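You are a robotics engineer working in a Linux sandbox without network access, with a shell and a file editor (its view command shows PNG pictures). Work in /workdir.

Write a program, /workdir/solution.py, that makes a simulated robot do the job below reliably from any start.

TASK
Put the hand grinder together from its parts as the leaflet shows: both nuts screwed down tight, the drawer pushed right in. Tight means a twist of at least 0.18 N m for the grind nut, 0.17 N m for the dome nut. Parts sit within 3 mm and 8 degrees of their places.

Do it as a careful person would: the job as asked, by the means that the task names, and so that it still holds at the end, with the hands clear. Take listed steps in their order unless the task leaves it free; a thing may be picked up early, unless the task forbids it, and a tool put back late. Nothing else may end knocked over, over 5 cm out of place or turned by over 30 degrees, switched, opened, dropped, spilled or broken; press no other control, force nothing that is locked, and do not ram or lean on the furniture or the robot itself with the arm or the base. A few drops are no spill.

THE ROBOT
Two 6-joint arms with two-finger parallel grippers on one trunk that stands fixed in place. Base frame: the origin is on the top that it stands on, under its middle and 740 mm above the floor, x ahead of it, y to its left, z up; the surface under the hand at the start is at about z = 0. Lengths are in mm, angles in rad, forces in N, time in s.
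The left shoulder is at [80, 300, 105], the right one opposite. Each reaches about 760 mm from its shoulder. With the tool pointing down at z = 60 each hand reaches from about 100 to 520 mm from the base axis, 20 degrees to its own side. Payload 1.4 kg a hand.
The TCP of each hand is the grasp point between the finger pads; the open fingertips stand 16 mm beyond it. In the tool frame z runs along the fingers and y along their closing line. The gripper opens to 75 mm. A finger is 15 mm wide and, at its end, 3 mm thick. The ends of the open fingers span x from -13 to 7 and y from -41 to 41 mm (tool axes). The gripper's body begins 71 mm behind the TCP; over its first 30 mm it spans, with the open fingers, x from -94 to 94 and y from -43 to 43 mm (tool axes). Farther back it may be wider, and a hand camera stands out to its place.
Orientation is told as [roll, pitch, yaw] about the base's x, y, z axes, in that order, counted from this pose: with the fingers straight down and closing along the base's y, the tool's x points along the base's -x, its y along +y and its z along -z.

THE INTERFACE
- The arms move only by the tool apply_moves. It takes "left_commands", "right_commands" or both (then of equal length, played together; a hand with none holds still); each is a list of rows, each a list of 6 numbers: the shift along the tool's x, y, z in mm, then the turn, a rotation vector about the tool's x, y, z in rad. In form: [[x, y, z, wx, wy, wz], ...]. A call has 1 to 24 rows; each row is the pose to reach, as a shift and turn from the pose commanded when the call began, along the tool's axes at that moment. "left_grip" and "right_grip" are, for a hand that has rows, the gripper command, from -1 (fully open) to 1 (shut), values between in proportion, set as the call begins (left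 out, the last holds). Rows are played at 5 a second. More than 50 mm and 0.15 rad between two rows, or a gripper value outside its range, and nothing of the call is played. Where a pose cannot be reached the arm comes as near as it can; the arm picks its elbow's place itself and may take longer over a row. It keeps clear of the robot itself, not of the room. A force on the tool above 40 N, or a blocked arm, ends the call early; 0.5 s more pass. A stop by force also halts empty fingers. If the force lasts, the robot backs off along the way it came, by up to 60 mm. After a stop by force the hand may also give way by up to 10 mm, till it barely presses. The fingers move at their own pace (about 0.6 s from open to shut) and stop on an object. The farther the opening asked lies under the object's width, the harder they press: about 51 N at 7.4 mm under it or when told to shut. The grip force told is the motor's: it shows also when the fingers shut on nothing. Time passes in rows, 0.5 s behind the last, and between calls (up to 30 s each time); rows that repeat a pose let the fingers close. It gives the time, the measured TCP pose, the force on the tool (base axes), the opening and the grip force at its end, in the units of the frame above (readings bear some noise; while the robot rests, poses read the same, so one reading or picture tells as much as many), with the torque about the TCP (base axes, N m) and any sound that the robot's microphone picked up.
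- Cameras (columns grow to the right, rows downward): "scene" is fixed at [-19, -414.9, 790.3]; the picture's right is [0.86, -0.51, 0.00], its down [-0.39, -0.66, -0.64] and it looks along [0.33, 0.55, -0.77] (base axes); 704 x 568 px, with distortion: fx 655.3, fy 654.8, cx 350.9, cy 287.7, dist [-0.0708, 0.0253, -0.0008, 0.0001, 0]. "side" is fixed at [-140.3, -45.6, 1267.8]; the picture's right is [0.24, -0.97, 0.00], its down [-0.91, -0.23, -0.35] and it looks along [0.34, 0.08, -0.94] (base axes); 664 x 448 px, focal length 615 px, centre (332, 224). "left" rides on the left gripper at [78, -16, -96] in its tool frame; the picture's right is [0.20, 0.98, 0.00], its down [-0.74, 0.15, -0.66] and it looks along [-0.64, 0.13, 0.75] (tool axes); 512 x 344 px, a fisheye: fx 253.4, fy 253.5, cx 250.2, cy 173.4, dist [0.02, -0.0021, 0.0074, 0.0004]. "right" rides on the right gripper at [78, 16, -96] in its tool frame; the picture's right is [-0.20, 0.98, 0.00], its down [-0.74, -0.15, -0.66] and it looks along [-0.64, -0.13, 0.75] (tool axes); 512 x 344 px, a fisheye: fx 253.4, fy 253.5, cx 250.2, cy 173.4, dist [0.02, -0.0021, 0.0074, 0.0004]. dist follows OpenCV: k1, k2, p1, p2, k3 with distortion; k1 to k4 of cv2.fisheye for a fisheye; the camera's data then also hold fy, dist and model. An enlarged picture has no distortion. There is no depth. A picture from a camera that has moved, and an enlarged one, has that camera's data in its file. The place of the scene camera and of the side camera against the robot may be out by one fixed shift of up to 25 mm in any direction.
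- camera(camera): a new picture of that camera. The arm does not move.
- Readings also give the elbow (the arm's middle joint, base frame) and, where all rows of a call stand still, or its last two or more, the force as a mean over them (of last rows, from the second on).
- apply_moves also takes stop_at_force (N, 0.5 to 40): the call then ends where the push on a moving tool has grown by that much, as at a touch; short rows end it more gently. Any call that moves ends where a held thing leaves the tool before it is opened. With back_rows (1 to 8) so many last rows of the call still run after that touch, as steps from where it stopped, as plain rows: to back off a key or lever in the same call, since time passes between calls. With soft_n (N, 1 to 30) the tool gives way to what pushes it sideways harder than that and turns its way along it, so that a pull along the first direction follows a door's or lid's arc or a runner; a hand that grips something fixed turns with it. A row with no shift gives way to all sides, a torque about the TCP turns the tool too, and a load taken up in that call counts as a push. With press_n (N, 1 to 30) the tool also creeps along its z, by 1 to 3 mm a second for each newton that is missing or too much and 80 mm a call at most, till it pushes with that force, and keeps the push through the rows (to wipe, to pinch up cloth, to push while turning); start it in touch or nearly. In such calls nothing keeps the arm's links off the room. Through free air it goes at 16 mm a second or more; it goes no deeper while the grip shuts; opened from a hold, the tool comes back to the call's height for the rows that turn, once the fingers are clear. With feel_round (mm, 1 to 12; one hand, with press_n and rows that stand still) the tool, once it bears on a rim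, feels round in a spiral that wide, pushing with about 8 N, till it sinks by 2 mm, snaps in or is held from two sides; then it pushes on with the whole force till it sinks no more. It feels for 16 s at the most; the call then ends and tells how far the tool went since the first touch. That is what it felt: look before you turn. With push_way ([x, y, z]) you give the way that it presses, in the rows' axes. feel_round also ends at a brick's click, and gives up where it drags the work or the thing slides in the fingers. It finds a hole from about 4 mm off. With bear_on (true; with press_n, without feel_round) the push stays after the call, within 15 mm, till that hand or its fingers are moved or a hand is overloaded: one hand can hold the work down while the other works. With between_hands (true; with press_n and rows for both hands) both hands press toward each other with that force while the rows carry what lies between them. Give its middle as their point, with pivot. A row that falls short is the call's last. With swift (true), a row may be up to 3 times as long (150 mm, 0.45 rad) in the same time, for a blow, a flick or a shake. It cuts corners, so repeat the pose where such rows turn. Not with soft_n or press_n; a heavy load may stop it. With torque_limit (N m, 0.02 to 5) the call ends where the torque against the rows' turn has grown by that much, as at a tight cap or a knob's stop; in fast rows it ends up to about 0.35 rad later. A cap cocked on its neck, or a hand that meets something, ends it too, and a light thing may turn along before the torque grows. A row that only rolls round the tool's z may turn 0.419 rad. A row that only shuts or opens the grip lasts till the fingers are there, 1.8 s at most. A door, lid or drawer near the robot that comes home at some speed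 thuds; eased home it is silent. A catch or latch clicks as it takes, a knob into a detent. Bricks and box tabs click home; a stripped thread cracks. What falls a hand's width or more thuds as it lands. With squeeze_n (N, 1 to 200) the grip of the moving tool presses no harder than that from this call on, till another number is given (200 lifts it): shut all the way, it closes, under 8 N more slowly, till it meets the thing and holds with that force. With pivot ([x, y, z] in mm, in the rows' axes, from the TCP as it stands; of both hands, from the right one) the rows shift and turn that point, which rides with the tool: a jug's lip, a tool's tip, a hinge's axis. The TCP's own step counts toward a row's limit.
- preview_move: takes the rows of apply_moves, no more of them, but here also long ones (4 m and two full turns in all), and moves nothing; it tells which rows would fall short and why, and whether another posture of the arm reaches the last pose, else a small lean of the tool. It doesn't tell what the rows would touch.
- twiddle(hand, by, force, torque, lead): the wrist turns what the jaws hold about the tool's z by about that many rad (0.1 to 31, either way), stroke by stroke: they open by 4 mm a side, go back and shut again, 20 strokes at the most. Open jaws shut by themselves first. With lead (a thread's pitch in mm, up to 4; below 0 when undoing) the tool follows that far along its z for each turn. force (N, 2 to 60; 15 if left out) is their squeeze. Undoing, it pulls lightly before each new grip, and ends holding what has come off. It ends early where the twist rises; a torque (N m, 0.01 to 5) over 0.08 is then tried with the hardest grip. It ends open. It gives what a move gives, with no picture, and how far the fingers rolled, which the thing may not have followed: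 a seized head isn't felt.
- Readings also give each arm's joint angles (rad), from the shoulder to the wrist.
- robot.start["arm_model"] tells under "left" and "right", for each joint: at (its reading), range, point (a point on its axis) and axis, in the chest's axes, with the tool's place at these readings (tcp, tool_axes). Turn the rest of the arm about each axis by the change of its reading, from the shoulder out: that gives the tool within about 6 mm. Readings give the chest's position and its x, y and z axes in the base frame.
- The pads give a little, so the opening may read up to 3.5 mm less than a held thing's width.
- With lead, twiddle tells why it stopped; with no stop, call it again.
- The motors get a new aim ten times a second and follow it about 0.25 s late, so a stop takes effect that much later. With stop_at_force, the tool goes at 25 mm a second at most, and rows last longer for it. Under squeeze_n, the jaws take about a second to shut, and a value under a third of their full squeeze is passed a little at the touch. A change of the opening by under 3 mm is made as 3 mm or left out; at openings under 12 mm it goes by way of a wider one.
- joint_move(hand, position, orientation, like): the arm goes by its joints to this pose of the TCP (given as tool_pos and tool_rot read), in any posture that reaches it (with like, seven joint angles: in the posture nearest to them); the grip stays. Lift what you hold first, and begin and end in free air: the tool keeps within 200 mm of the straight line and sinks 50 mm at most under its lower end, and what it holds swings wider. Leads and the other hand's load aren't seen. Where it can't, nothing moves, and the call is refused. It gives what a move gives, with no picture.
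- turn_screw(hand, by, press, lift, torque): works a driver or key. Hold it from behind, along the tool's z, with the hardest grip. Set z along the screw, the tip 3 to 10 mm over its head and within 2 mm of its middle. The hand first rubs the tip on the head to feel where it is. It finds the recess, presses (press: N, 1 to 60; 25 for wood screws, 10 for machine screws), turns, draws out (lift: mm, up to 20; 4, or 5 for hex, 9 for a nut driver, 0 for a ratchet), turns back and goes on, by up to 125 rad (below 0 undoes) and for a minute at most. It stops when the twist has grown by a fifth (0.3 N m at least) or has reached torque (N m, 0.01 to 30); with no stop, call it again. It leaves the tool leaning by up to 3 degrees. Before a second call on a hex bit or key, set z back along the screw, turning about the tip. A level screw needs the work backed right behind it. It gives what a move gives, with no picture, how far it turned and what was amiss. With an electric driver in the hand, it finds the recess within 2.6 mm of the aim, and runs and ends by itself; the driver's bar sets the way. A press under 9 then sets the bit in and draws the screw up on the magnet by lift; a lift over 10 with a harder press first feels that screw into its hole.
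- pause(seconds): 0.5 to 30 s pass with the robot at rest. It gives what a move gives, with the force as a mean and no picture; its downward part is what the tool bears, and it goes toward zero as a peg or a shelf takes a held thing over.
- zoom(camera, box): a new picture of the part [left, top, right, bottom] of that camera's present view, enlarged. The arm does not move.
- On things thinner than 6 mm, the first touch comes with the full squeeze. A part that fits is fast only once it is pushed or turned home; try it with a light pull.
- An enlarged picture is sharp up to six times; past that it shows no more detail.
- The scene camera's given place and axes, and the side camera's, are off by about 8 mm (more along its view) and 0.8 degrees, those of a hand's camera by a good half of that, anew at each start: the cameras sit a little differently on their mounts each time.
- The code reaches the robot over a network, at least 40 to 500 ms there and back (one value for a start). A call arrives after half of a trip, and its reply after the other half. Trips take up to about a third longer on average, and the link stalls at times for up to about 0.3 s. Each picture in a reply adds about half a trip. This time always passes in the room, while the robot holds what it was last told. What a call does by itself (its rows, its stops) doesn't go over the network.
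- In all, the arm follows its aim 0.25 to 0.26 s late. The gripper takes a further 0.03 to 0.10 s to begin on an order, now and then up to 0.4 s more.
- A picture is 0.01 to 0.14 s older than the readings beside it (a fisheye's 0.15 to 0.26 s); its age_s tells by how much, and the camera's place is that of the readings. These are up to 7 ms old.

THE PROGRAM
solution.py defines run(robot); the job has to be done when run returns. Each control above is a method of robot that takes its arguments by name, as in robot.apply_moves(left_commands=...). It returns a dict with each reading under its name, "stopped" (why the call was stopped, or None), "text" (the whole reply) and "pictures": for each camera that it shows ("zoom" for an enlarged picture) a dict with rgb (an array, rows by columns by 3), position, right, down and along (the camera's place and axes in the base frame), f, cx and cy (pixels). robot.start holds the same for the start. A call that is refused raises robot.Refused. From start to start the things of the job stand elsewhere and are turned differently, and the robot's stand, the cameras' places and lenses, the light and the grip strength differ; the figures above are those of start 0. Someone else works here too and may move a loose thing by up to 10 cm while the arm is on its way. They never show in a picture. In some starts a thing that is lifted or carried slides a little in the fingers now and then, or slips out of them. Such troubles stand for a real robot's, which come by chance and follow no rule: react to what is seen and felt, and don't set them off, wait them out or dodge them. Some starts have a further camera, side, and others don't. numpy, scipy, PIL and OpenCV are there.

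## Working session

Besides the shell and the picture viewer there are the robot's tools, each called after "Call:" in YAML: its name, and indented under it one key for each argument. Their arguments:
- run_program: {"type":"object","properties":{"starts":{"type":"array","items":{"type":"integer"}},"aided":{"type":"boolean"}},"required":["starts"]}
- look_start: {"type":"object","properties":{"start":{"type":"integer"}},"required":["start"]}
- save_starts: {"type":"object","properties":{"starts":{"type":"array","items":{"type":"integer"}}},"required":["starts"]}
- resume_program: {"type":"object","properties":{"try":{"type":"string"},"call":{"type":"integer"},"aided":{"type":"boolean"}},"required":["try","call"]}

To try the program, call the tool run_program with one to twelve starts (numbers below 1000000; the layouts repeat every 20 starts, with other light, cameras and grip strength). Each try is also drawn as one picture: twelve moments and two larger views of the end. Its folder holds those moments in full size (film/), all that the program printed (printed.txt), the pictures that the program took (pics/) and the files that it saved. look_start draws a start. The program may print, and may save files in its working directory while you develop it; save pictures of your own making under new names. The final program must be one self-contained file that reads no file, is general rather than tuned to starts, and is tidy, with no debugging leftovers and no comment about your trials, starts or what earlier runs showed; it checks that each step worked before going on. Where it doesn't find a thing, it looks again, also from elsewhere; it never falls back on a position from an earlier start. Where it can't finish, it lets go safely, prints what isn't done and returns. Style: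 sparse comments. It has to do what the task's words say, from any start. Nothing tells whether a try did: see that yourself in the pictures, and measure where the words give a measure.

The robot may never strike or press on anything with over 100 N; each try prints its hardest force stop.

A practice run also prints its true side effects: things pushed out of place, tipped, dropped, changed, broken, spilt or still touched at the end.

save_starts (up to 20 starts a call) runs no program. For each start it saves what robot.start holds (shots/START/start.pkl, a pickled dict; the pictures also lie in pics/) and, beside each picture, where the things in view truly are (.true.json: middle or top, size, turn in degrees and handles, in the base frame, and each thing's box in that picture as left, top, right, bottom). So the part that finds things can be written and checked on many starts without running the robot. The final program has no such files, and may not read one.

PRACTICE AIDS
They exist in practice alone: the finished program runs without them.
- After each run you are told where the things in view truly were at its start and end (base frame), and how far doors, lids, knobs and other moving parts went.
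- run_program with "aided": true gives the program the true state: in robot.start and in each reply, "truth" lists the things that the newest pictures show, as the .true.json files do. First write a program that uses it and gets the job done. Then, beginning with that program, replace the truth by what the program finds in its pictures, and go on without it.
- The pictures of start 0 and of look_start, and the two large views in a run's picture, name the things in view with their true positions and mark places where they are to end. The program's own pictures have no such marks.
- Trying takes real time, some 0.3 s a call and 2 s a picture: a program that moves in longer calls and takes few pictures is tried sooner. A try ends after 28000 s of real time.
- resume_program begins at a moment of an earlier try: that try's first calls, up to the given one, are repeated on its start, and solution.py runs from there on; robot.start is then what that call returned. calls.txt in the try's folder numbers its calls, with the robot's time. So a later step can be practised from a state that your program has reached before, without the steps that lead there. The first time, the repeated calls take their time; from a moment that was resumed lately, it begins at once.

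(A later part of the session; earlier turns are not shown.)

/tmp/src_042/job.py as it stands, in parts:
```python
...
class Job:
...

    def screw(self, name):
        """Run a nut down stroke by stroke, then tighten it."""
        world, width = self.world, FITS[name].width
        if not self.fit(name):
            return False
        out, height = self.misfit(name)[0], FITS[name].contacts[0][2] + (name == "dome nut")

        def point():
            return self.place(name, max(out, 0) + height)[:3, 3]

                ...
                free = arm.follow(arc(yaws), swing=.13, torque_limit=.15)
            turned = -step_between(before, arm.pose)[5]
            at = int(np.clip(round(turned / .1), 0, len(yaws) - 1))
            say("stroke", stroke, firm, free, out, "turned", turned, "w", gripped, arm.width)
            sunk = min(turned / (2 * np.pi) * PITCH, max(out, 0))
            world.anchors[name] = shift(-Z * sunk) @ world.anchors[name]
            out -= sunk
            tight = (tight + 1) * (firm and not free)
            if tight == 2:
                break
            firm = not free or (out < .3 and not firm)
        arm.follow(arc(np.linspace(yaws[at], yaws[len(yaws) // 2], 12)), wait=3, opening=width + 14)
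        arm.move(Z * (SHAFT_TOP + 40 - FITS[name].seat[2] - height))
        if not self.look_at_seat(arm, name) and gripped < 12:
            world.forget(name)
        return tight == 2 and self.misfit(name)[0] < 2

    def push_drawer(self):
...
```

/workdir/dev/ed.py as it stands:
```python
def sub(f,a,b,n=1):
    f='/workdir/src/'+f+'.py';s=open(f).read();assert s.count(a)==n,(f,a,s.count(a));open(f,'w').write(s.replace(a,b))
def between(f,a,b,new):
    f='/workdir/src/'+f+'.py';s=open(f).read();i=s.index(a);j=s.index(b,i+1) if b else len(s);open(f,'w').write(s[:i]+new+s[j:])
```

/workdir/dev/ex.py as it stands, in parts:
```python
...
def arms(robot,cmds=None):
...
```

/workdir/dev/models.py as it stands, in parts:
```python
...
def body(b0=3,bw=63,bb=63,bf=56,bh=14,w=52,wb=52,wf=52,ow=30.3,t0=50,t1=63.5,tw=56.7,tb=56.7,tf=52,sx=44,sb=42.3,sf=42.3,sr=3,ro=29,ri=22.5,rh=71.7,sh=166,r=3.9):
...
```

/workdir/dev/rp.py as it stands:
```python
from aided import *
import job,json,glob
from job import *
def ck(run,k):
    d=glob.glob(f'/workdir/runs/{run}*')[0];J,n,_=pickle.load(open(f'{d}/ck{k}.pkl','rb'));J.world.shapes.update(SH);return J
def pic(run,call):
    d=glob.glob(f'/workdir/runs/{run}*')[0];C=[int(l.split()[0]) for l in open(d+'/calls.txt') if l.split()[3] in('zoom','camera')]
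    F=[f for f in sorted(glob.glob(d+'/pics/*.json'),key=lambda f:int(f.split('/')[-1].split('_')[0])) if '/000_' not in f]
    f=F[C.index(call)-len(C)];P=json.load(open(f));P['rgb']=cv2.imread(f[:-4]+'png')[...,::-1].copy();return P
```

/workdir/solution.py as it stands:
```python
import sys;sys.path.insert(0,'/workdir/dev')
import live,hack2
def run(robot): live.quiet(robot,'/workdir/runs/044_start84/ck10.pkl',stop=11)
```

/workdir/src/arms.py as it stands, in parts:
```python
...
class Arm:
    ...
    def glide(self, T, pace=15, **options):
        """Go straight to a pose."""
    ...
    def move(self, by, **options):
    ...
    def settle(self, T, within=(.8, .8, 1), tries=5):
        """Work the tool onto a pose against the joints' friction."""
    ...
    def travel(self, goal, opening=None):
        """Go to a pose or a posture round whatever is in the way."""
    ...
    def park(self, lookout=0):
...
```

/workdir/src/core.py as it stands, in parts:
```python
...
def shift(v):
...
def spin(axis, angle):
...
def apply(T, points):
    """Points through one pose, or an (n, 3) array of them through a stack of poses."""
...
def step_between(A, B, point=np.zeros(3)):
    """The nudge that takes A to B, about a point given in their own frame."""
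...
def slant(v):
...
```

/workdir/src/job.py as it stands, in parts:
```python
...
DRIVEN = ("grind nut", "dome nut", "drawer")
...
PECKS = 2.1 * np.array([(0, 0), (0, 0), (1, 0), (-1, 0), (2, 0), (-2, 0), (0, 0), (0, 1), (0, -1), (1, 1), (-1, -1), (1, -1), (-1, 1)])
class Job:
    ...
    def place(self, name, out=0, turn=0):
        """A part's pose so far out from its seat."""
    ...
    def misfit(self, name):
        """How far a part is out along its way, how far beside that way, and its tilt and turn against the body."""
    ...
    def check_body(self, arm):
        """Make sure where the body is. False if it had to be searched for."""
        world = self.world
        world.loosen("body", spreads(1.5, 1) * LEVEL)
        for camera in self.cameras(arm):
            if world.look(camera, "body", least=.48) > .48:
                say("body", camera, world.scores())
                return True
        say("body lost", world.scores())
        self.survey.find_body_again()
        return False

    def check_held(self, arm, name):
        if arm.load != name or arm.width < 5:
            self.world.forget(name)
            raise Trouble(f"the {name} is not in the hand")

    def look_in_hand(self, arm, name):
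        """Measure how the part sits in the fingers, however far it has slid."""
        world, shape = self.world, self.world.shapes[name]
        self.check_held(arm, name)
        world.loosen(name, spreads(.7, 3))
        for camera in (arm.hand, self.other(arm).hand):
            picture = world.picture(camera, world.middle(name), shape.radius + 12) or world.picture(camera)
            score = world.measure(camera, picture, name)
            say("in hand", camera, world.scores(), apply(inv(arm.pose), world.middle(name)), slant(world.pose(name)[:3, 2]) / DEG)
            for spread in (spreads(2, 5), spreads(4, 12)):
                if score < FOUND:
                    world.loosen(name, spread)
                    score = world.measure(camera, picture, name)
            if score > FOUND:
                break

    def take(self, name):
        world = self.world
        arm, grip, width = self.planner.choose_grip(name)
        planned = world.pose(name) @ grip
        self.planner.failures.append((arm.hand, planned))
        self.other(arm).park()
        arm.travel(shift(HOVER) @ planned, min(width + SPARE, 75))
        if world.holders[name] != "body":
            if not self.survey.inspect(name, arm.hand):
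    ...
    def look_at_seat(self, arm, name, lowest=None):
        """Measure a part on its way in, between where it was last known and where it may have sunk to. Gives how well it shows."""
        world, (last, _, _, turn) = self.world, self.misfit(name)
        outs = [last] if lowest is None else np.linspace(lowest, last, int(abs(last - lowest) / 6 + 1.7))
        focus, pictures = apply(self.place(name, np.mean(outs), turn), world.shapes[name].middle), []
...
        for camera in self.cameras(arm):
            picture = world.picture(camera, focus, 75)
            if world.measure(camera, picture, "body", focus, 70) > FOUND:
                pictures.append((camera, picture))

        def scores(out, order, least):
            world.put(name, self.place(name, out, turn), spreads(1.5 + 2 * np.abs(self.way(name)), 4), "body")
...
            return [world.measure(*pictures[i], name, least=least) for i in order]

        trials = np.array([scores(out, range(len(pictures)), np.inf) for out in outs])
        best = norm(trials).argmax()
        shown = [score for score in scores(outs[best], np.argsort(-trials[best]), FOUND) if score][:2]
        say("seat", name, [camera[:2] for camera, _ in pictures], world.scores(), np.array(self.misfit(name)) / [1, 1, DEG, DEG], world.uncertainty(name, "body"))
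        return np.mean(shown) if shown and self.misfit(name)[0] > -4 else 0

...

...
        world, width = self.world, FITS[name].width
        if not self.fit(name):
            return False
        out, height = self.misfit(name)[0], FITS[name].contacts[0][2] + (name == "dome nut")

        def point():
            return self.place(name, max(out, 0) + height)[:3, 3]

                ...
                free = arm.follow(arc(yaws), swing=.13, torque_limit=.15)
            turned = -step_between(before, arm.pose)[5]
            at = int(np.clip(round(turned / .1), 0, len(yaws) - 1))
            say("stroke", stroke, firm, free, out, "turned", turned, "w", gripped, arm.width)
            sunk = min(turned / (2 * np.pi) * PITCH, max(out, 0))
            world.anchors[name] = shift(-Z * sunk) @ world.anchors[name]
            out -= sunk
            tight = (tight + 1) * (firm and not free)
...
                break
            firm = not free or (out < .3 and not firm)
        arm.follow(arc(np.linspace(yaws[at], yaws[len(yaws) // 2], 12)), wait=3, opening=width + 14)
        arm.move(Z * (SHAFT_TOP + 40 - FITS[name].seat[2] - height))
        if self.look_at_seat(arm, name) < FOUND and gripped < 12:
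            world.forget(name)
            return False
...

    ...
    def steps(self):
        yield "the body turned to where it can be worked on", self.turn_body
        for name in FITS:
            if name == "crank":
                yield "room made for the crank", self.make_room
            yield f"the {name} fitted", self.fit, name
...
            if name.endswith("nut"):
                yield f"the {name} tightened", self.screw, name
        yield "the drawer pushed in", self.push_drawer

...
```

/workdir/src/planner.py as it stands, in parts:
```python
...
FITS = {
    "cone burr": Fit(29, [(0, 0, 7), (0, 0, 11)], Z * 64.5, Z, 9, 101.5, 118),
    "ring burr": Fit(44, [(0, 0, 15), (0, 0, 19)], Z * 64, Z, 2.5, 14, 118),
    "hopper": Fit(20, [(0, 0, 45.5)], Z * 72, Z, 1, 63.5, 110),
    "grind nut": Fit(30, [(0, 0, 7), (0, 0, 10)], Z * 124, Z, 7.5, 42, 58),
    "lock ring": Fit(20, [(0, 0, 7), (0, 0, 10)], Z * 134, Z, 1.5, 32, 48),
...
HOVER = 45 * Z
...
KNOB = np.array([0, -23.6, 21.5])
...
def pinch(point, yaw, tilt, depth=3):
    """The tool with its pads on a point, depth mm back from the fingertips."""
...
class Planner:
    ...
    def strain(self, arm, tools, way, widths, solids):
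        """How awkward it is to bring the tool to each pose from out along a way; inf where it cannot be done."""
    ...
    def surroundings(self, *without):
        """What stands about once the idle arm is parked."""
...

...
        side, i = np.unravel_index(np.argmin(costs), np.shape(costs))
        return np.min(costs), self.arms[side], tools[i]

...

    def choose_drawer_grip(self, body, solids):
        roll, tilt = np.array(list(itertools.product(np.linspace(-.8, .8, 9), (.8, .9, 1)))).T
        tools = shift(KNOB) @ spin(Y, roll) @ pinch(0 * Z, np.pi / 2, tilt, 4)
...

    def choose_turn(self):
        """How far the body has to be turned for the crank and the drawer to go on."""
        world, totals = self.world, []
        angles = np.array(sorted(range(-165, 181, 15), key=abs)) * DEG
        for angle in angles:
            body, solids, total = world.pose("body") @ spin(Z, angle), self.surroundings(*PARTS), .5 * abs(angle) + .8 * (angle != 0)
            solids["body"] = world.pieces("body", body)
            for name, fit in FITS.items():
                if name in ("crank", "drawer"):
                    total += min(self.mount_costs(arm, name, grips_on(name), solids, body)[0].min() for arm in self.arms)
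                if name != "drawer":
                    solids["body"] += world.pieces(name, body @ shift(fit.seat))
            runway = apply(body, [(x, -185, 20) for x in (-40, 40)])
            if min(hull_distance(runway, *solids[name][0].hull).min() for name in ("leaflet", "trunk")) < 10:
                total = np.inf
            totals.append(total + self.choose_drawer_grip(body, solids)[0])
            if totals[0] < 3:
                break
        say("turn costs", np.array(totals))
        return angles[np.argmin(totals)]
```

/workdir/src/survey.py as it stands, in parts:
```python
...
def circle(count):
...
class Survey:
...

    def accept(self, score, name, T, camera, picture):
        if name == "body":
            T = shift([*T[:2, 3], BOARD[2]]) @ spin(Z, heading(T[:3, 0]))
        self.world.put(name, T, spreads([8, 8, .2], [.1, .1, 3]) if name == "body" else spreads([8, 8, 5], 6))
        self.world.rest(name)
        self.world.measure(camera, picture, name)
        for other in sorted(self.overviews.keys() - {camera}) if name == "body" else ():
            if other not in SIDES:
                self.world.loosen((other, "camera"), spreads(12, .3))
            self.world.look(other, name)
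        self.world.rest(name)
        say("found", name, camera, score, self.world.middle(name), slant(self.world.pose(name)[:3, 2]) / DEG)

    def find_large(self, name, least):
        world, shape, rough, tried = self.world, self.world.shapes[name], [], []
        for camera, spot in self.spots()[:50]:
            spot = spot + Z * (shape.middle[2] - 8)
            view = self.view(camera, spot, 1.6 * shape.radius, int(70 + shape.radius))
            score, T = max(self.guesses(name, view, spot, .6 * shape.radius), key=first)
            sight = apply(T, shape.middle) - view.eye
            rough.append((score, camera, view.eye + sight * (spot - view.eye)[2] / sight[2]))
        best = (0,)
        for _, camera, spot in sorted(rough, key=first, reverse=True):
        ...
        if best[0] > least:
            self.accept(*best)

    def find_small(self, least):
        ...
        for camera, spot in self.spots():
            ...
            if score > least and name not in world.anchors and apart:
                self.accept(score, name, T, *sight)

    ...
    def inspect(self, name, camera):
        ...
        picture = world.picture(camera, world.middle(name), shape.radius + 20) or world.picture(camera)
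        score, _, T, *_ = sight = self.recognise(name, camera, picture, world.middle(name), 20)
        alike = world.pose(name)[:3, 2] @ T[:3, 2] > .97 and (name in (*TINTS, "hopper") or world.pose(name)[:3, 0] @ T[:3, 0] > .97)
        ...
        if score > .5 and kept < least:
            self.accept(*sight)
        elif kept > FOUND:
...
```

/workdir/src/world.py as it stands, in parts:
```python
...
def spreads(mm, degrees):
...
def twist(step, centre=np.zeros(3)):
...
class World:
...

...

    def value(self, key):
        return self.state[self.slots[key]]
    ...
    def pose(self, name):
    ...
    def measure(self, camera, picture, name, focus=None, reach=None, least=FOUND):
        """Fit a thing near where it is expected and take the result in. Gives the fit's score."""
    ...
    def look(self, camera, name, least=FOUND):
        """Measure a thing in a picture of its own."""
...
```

```bash
cd /workdir/dev && grep -c "lowest" ../src/job.py && cat > /tmp/e7.py <<'E'
from ed import *
sub('world','''    def value(self, key):''','''    def loosen_along(self, key, step):
        self.doubt[np.ix_(self.slots[key], self.slots[key])] += np.outer(step, step)

    def value(self, key):''')
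sub('job','''        focus, pictures = apply(self.place(name, np.mean(outs), turn), world.shapes[name].middle), []
''','''        focus, pictures = apply(self.place(name, np.mean(outs), turn), world.shapes[name].middle), []
        round_shaft = np.r_[np.cross(Z, focus - world.pose("body")[:3, 3]), Z] * .1 * (name in LEADS)
''')
sub('job','''            return [world.measure(*pictures[i]''','''            world.loosen_along(name, round_shaft)
            return [world.measure(*pictures[i]''')
sub('job','LEADS = {"hopper": 2 * DEG}  # the nut drags it round a little','LEADS = {"hopper": 2 * DEG, "crank": DEG}  # a nut drags the part under it round a little')
sub('job','''    def screw(self, name):
        """Run a nut down stroke by stroke, then tighten it."""''','''    def screw(self, name, short=0):
        """Run a nut down stroke by stroke, and tighten it unless it is to stop short of its seat."""''')
sub('job','''            if tight == 2:
                break''','''            if tight == 2 or (short and out < short):
                break''')
sub('job','''        return tight == 2 and self.misfit(name)[0] < 2
''','''            return False
        return self.misfit(name)[0] < 2 and (tight == 2 or short > 0)

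    def line_up_crank(self):
        """The loose crank creeps round as the nut is run down; take it back by its knob."""
        world = self.world
        self.survey.park(0)
        self.look_at_seat(self.arms[0], "crank")
        turn = self.misfit("crank")[3]
        if abs(turn - LEADS["crank"]) < 2.5 * DEG:
            return True
        cost, arm, grip = self.planner.choose_crank_grip()
        if cost == np.inf:
            return abs(turn) < 8 * DEG
        arm.travel(shift(HOVER) @ world.pose("crank") @ grip, 42)
        if self.check_body(arm):
            world.look(arm.hand, "crank")
            goal = world.pose("crank") @ grip
            arm.glide(goal, hold=1)
            arm.settle(goal, (1.5, 1.5, 1.5))
            arm.grip(0, 6, squeeze_n=15)
            say("crank knob", arm.hand, cost, arm.width, step_between(goal, arm.pose))
            if arm.width > 15:
                back = twist(np.r_[0 * Z, Z * (LEADS["crank"] - self.misfit("crank")[3])], world.pose("body")[:3, 3])
                arm.glide(back @ arm.aim(), pace=3, hold=1)
                arm.settle(back @ goal, (1, 1, 2), 3)
                world.put("crank", back @ world.pose("crank"), spreads(1, 2), "body")
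            arm.grip(42)
            arm.move(HOVER)
        return False
''')
sub('job','''            if name.endswith("nut"):
                yield''','''            if name == "dome nut":
                yield "the dome nut run down", self.screw, name, 1.1
                yield "the crank lined up", self.line_up_crank
            if name.endswith("nut"):
                yield''')
sub('planner','''    def choose_knob_grip(self, body, solids):''','''    def easiest(self, T, tools, extra, *conditions):
        """The cost, the arm and the best of some tool poses, which are given in the frame of a thing at T."""
        costs = [self.strain(arm, T @ tools, *conditions) + extra for arm in self.arms]
        side, i = np.unravel_index(np.argmin(costs), np.shape(costs))
        return np.min(costs), self.arms[side], tools[i]

    def choose_crank_grip(self):
        yaw, tilt = np.array(list(itertools.product(circle(24), (.3, .5, .7, .9)))).T
        tools = pinch((84, 0, 25), yaw, tilt, 5)
        return self.easiest(self.world.pose("crank"), tools, .5 * np.abs(np.sin(yaw)), HOVER, (28, 42), self.surroundings())

    def choose_knob_grip(self, body, solids):''')
between('planner','''        """The cost, the arm and the tool's pose in the drawer's frame''','    def choose_turn','''        roll, tilt = np.array(list(itertools.product(np.linspace(-.8, .8, 9), (.8, .9, 1)))).T
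        tools = shift(KNOB) @ spin(Y, roll) @ pinch(0 * Z, np.pi / 2, tilt, 4)
        return self.easiest(body @ shift(FITS["drawer"].seat), tools, np.abs(roll), -55 * body[:3, 1], (18, 36), solids)

''')
import os
os.system("sed -i 's/choose_knob_grip/choose_drawer_grip/' /workdir/src/*.py")
E
PYTHONPATH=. python3 /tmp/e7.py; cat > t16.py <<'E'
from rp import *
for d in sorted(glob.glob('/workdir/runs/04[24]*/ck11.pkl'))+sorted(glob.glob('/workdir/runs/03[78]*/ck11.pkl')):
    r=d.split('/')[-2];J=ck(r,11);c,a,G=J.planner.choose_crank_grip();print(r[4:],round(c,2),a.hand[0],round(slant(-G[:3,2]),1),round(G[1,1],1),end=' | ')
E
python3 t16.py; printf "import sys;sys.path.insert(0,'/workdir/dev')\nimport live,hack2\ndef run(robot): live.quiet(robot,'/workdir/runs/044_start84/ck10.pkl',stop=13)\n" > /workdir/solution.py
```

```text
2
start72 0.55 l 0.9 -1.0 | start74 0.59 l 0.9 1.0 | start75 0.52 l 0.7 1.0 | start76 0.61 l 0.9 1.0 | start77 0.54 l 0.9 1.0 | start78 0.65 r 0.9 0.9 | start82 0.57 l 0.9 1.0 | start84 0.56 r 0.9 -1.0 | start86 0.64 l 0.9 1.0 | start90 0.41 r 0.9 -1.0 | Traceback (most recent call last):
  File "/workdir/dev/t16.py", line 3, in <module>
    r=d.split('/')[-2];J=ck(r,11);c,a,G=J.planner.choose_crank_grip();print(r[4:],round(c,2),a.hand[0],round(slant(-G[:3,2]),1),round(G[1,1],1),end=' | ')
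                         ~~^^^^^^
  File "/workdir/dev/rp.py", line 5, in ck
    d=glob.glob(f'/workdir/runs/{run}*')[0];J,n,_=pickle.load(open(f'{d}/ck{k}.pkl','rb'));J.world.shapes.update(SH);return J
                                                  ~~~~~~~~~~~^^^^^^^^^^^^^^^^^^^^^^^^^^^^^
AttributeError: Can't get attribute 'Refused' on <module '__main__' from '/workdir/dev/t16.py'>
```

```bash
cd /workdir/dev && sed -i 's/^from job import \*/from job import *\nimport __main__;__main__.Refused=KeyError/' rp.py && python3 t16.py
```

```text
start72 0.55 l 0.9 -1.0 | start74 0.59 l 0.9 1.0 | start75 0.52 l 0.7 1.0 | start76 0.61 l 0.9 1.0 | start77 0.54 l 0.9 1.0 | start78 0.65 r 0.9 0.9 | start82 0.57 l 0.9 1.0 | start84 0.56 r 0.9 -1.0 | start86 0.64 l 0.9 1.0 | start90 0.41 r 0.9 -1.0 | start101 0.64 l 0.7 1.0 | start80 0.39 r 0.9 -1.0 | start84 0.55 r 0.9 -1.0 | start89 0.44 l 0.7 1.0 | Traceback (most recent call last):
  File "/workdir/dev/t16.py", line 3, in <module>
    r=d.split('/')[-2];J=ck(r,11);c,a,G=J.planner.choose_crank_grip();print(r[4:],round(c,2),a.hand[0],round(slant(-G[:3,2]),1),round(G[1,1],1),end=' | ')
                                        ~~~~~~~~~~~~~~~~~~~~~~~~~~~^^
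  File "/workdir/src/planner.py", line 210, in choose_crank_grip
    return self.easiest(self.world.pose("crank"), tools, .5 * np.abs(np.sin(yaw)), HOVER, (28, 42), self.surroundings())
           ~~~~~~~~~~~~^^^^^^^^^^^^^^^^^^^^^^^^^^^^^^^^^^^^^^^^^^^^^^^^^^^^^^^^^^^^^^^^^^^^^^^^^^^^^^^^^^^^^^^^^^^^^^^^^
  File "/workdir/src/planner.py", line 203, in easiest
    costs = [self.strain(arm, T @ tools, *conditions) + extra for arm in self.arms]
             ~~~~~~~~~~~^^^^^^^^^^^^^^^^^^^^^^^^^^^^^
  File "/workdir/src/planner.py", line 64, in strain
    gaps = arm.gaps(q[:, i].reshape(-1, 6), widths[1], others, touch).reshape(3, -1).min(0)
           ~~~~~~~~^^^^^^^^^^^^^^^^^^^^^^^^^^^^^^^^^^^^^^^^^^^^^^^^^^
  File "/workdir/src/arms.py", line 128, in gaps
    berth = (name in SIDES) * (32 * (piece.hull[0][2, 3] > 260) + 4 * min(self.setbacks, 4))
                                                                          ^^^^^^^^^^^^^
AttributeError: 'Arm' object has no attribute 'setbacks'
```

Call:
resume_program:
  try: "044_start84"
  call: 900
  aided: true

```text
start 84: the program ran to its end; ended at 1637 s after 108 calls; force stops 0; side effects: none; picture: runs/046_start84/film.png
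truly, at the start (base frame, mm): hand grinder body middle [338.0, 36.0, 93.0], turned -97.0 degrees; cone burr middle [303.0, 251.0, 21.0], turned -53.0 degrees; ring burr middle [218.0, 180.0, 20.0], turned -91.0 degrees; copper hopper middle [433.0, 230.0, 36.0], turned 170.0 degrees; lock ring middle [235.0, 71.0, 15.0], turned -174.0 degrees; hand grinder crank middle [125.0, 16.0, 13.0], turned 86.0 degrees; hand grinder drawer middle [351.0, -132.0, 31.0], turned -97.0 degrees; grind nut middle [234.0, -38.0, 15.0], turned 154.0 degrees; dome nut middle [234.0, -194.0, 20.0], turned 43.0 degrees; green staff t-shirt middle [408.0, 474.0, 40.0], its own corners (two of the hem, then the upper outer ends) [[461.0, 360.0, 2.0], [291.0, 502.0, 2.0], [295.0, 485.0, 19.0], [461.0, 471.0, 1.0]], the middle of its top edge [342.0, 537.0, 11.0], 14% lying open; grinder parts board middle [300.0, 40.0, 5.0], turned -97.0 degrees; grinder leaflet middle [570.0, 0.0, 133.0], turned -96.0 degrees; label roll middle [812.0, 291.0, 189.0], turned 84.0 degrees
truly, at the end (base frame, mm): hand grinder body middle [338.0, 35.0, 93.0], turned -97.0 degrees; cone burr middle [334.0, 36.0, 85.0], turned -77.0 degrees; ring burr middle [334.0, 36.0, 84.0], turned -133.0 degrees; copper hopper middle [335.0, 36.0, 108.0], turned 86.0 degrees; lock ring middle [335.0, 36.0, 149.0], turned -162.0 degrees; hand grinder crank middle [328.0, -6.0, 172.0], turned -100.0 degrees; hand grinder drawer middle [351.0, -132.0, 31.0], turned -97.0 degrees; grind nut middle [335.0, 36.0, 139.0], turned 149.0 degrees; dome nut middle [335.0, 36.0, 176.0], turned 45.0 degrees; grinder parts board middle [300.0, 40.0, 5.0], turned -97.0 degrees; grinder leaflet middle [570.0, 0.0, 133.0], turned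 -96.0 degrees
#### step 13 fit ('drawer',) call 1008 cpu 13
```

```bash
cd /workdir; dev/lg 046 | cut -c1-150 | tail -42
```

```text
TRUE crank (-99.0, 168.0) dome (8.0, 181.0) body -97.0 w 22.7 75.0
stroke 6 False True 4.83 turned 2.2 w 22.7 22.6
stroke 7 False True 4.4 turned 2.2 w 23.2 23.2
TRUE crank (-100.0, 168.0) dome (-11.0, 179.0) body -97.0 w 23.0 75.0
stroke 8 False True 3.96 turned 2.2 w 23.0 23.0
stroke 9 False True 3.52 turned 2.2 w 22.2 21.7
stroke 10 False True 3.08 turned 2.2 w 22.3 21.8
TRUE crank (-101.0, 168.0) dome (97.0, 179.0) body -97.0 w 22.6 75.0
stroke 11 False True 2.65 turned 2.2 w 22.6 22.2
height <b00 h87 l72 d63> 2.21 2.23
TRUE crank (-102.0, 169.0) dome (-160.0, 178.0) body -97.0 w 22.9 75.0
stroke 12 False True 2.23 turned 2.2 w 23.0 22.9
TRUE crank (-103.0, 170.0) dome (75.0, 177.0) body -97.0 w 23.2 75.0
stroke 13 False True 1.79 turned 2.19 w 23.2 23.2
stroke 14 False True 1.36 turned 2.19 w 22.6 21.7
seat dome nut ['ri', 'le', 'sc', 'si'] <b65 b71 b70!19 b57 d67 d67 d62 d00 d67 d60 d63 d00> [0.61 1.67 7.02 0.] 0.47
Done: the dome nut run down
#### step 11 line_up_crank () call 960 cpu 5
seat crank ['ri', 'le', 'sc', 'si'] <b75 b69 b68 b84 c58 c77 c72 c75 c77 c75 c73 c57> [-0.2 0.74 2.6 -6.89] 0.62
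body left <b72>
TRUE crank (-104.0, 170.0) dome (-40.0, 177.0) body -97.0 w 74.6 22.9
crank knob right 0.52 22.9 [-0.26 0.32 0.49 0. -0. -0.]
TRUE crank (-97.0, 170.0) dome (-40.0, 177.0) body -97.0 w 74.6 22.9
TRUE crank (-96.0, 170.0) dome (-40.0, 177.0) body -97.0 w 74.6 22.9
seat crank ['ri', 'le', 'sc', 'si'] <c52 b74 b69 b71 b86 c62 c76 c73 c74 c76 c73 c72 c59> [-0.33 0.35 2.63 0.38] 0.54
Done: the crank lined up
#### step 12 screw ('dome nut',) call 985 cpu 10
arc left 0.7 [0.34 -1.86]
body right <b81>
height <b00 h89 l76 d60> 0.65 1.1
TRUE crank (-98.0, 171.0) dome (-172.0, 176.0) body -97.0 w 21.7 74.9
stroke 0 False True 1.1 turned 2.2 w 22.4 21.7
TRUE crank (-99.0, 172.0) dome (60.0, 176.0) body -97.0 w 22.6 74.9
stroke 1 False True 0.66 turned 2.2 w 22.6 22.6
TRUE crank (-100.0, 172.0) dome (48.0, 176.0) body -97.0 w 22.8 74.9
stopped: stopped in row 8 (left hand): the torque grew by the amount asked; the commanded pose is now the measured one
stroke 2 True False 0.23 turned 0.22 w 22.8 22.8
stopped: stopped in row 3 (left hand): the torque grew by the amount asked; the commanded pose is now the measured one
stroke 3 True False 0.18 turned 0.03 w 22.0 21.8
seat dome nut ['ri', 'le', 'sc', 'si'] <b70 b69 b71!16 b84 d65 d64 d60 d00 d65 d63 d60 d00> [-0.53 0.32 3.21 0.] 0.46
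Done: the dome nut tightened
#### step 13 fit ('drawer',) call 1008 cpu 13
```

```bash
cd /workdir && sed -i 's/LEADS = {"hopper": 2 \* DEG, "crank": DEG}/LEADS = {"hopper": 2 * DEG, "crank": 2 * DEG}/' src/job.py && cat > dev/lint.py <<'E'
import ast,sys,builtins,symtable,re
s=open('/workdir/solution.py').read();t=ast.parse(s);top=symtable.symtable(s,'x','exec');G={x.get_name() for x in top.get_symbols() if x.is_assigned() or x.is_imported()}
def walk(tb):
    for x in tb.get_symbols():
        if x.is_global() and x.is_referenced() and x.get_name() not in G and not hasattr(builtins,x.get_name()): print('undefined',tb.get_name(),x.get_name())
    for c in tb.get_children(): walk(c)
walk(top)
loads=[n.id for n in ast.walk(t) if isinstance(n,ast.Name) and isinstance(n.ctx,ast.Load)];attrs={n.attr for n in ast.walk(t) if isinstance(n,ast.Attribute) and isinstance(n.ctx,ast.Load)}
print('unused globals',G-set(loads))
for f in ast.walk(t):
    if isinstance(f,ast.FunctionDef):
        L={n.id for n in ast.walk(f) if isinstance(n,ast.Name) and isinstance(n.ctx,ast.Load)};S={n.id for n in ast.walk(f) if isinstance(n,ast.Name) and isinstance(n.ctx,ast.Store)}|{a.arg for a in f.args.args}
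        if S-L-{'_','self'}: print('unused local',f.name,S-L-{'_','self'})
        if f.name not in attrs and f.name not in loads and not f.name.startswith('__'): print('unused def',f.name)
st={n.attr for n in ast.walk(t) if isinstance(n,ast.Attribute) and isinstance(n.ctx,ast.Store)};print('unused attrs',st-attrs)
defs={f.name for f in ast.walk(t) if isinstance(f,ast.FunctionDef)}|st
print('unknown attrs',{n.attr for n in ast.walk(t) if isinstance(n,ast.Attribute) and ast.unparse(n.value).split('.')[-1] in('self','world','arm','survey','planner','view','shape')}-defs)
print('longest',sorted(len(l) for l in s.split('\n'))[-5:],'double blanks in class',len(re.findall(r'\n\n\n +',s)))
E
python3 build.py && python3 dev/lint.py; grep -n "#" solution.py | grep -v -- "-----"
```

```text
1912 lines
unused globals set()
unused local accept {'score'}
unused attrs set()
unknown attrs {'WANDER'}
longest [136, 137, 140, 144, 148] double blanks in class 1
265:# a finger's cross-sections: x0, x1, inner and outer face beyond the opening, z
736:STIFFNESS = np.array([80, 80, 80, 6.7, 6.7, 6.7])  # N m per rad
737:SWEEP = np.array([350, 400, 400, 220, 170, 100])  # mm that the hand moves per rad
929:# the small parts' colours beside the board's: log of red to green, and of blue to green
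1208:# Where a part is gripped, and its seat in the body. The rest are distances out from that seat along its way:
1209:# where it is let go, where it first has to be in line, and where it is clear of the body.
1250:        # the fingers have to close past its front, which is wider than its box
1288:            # gripped across its arm, the crank droops and jams
1346:            # in a tight spot, a part is gripped a little askew
1443:LEADS = {"hopper": 2 * DEG, "crank": 2 * DEG}  # a nut drags the part under it round a little
1546:        # the pads centre the part and turn it flat against them
```

```bash
cd /workdir/dev && cat > /tmp/e8.py <<'E'
from ed import *
sub('survey','def accept(self, score, name,','def accept(self, name,')
sub('survey','say("found", name, camera, score,','say("found", name, camera,')
sub('survey','self.accept(*best)','self.accept(*best[1:])',2)
sub('survey','self.accept(score, name, T, *sight)','self.accept(name, T, *sight)')
sub('survey','score, _, T, *_ = sight = self.recognise','score, _, T, *_ = self.recognise')
sub('survey','self.accept(*sight)','self.accept(name, T, camera, picture)')
E
PYTHONPATH=. python3 /tmp/e8.py; cd ..; sed -i "s|+'\\\\n';ast.parse(s)|+'\\\\n';s=re.sub(r'\\\\n\\\\n\\\\n( +)',r'\\\\n\\\\n\\\\1',s);ast.parse(s)|" build.py; python3 build.py && python3 dev/lint.py; rm -rf /tmp/src_047; cp -r src /tmp/src_047; for s in 80 101; do grep -B3 -A2 "fell short" runs/044_start$s/log.txt | cut -c1-160 | head -14; done
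```

```text
1911 lines
unused globals set()
unused attrs set()
unknown attrs {'WANDER'}
longest [136, 137, 140, 144, 148] double blanks in class 0
right_tool_pos: [277.6, -235.2, 375.3]
right_tool_rot: [0.768, 0.78, -1.595]
right_
Trying again: the left arm fell short
stopped: , approached as far as the arm can: row 1 (row 1: the arm would meet the robot's body; short by 14.0 mm and 0.0 rad)
right_tool_pos: [277.6, -235.2, 375.3]
right_tool_pos: [276.4, -236.8, 376.4]
right_tool_rot: [0.766, 0.782, -1.592]
right_
Trying again: the left arm fell short
grip ring burr right 1.32 1.04 1.32 phi 50.0 tilt 50.06 44.0
inspect ring burr 0.92 0.8 True 0.21
```

```bash
cd /workdir && for s in 80 101; do grep -n -B3 "stopped: ," runs/044_start$s/log.txt | grep -v "right_\|^--" | cut -c1-170 | head -24; done; grep -c "fell short" runs/044*/log.txt; head -c 600 runs/044_start80/calls.txt
```

```text
41-low look <c73 c71> [-1.03 -1.51  0.18  0.   -0.    0.13]
42-at grip [-0.42 -0.16  0.74 -0.    0.   -0.  ]
43-width 27.3
44:stopped: , approached as far as the arm can: row 3 (row 3: the arm would meet the robot's body; short by 10.0 mm and 0.0 rad)
48-Trying again: the left arm fell short
49:stopped: , approached as far as the arm can: row 1 (row 1: the arm would meet the robot's body; short by 14.0 mm and 0.0 rad)
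96-grip ring burr left 0.76 0.11 0.76 phi 40.0 tilt 39.99 44.0
97-inspect ring burr 0.92 0.82 True 1.2
98-low look <r81 r77> [-1.17  1.48 -0.18 -0.   -0.   -0.01]
99:stopped: , approached as far as the arm can: row 1 (row 1: the arm would meet the robot's body; short by 4.0 mm and 0.0 rad)
runs/044_start101/log.txt:1
runs/044_start80/log.txt:1
runs/044_start84/log.txt:0
runs/044_start89/log.txt:0
1 0.9 s joint_move
2 1.8 s joint_move
3 2.1 s camera
4 3.6 s camera
5 9.4 s apply_moves
6 14.0 s apply_moves
7 14.2 s camera
8 18.8 s apply_moves
9 23.5 s apply_moves
10 23.8 s camera
11 25.2 s camera
12 29.1 s camera
13 29.6 s camera
14 30.2 s camera
15 30.8 s camera
16 37.8 s zoom
17 38.7 s zoom
18 39.8 s zoom
19 40.3 s zoom
20 40.7 s zoom
21 44.8 s zoom
22 45.6 s zoom
23 53.4 s zoom
24 54.3 s zoom
25 55.2 s zoom
26 56.2 s zoom
27 69.5 s zoom
28 70.5 s zoom
29 72.0 s zoom
30 74.5 s zoom
31 75.6 s zoom
32 77.6 s zoom
33 78.6 s zoom
34 80.3 s zoom
35 81.2 s zoom
36 82.4 s zoom
37 83.4 s zoom
3
```

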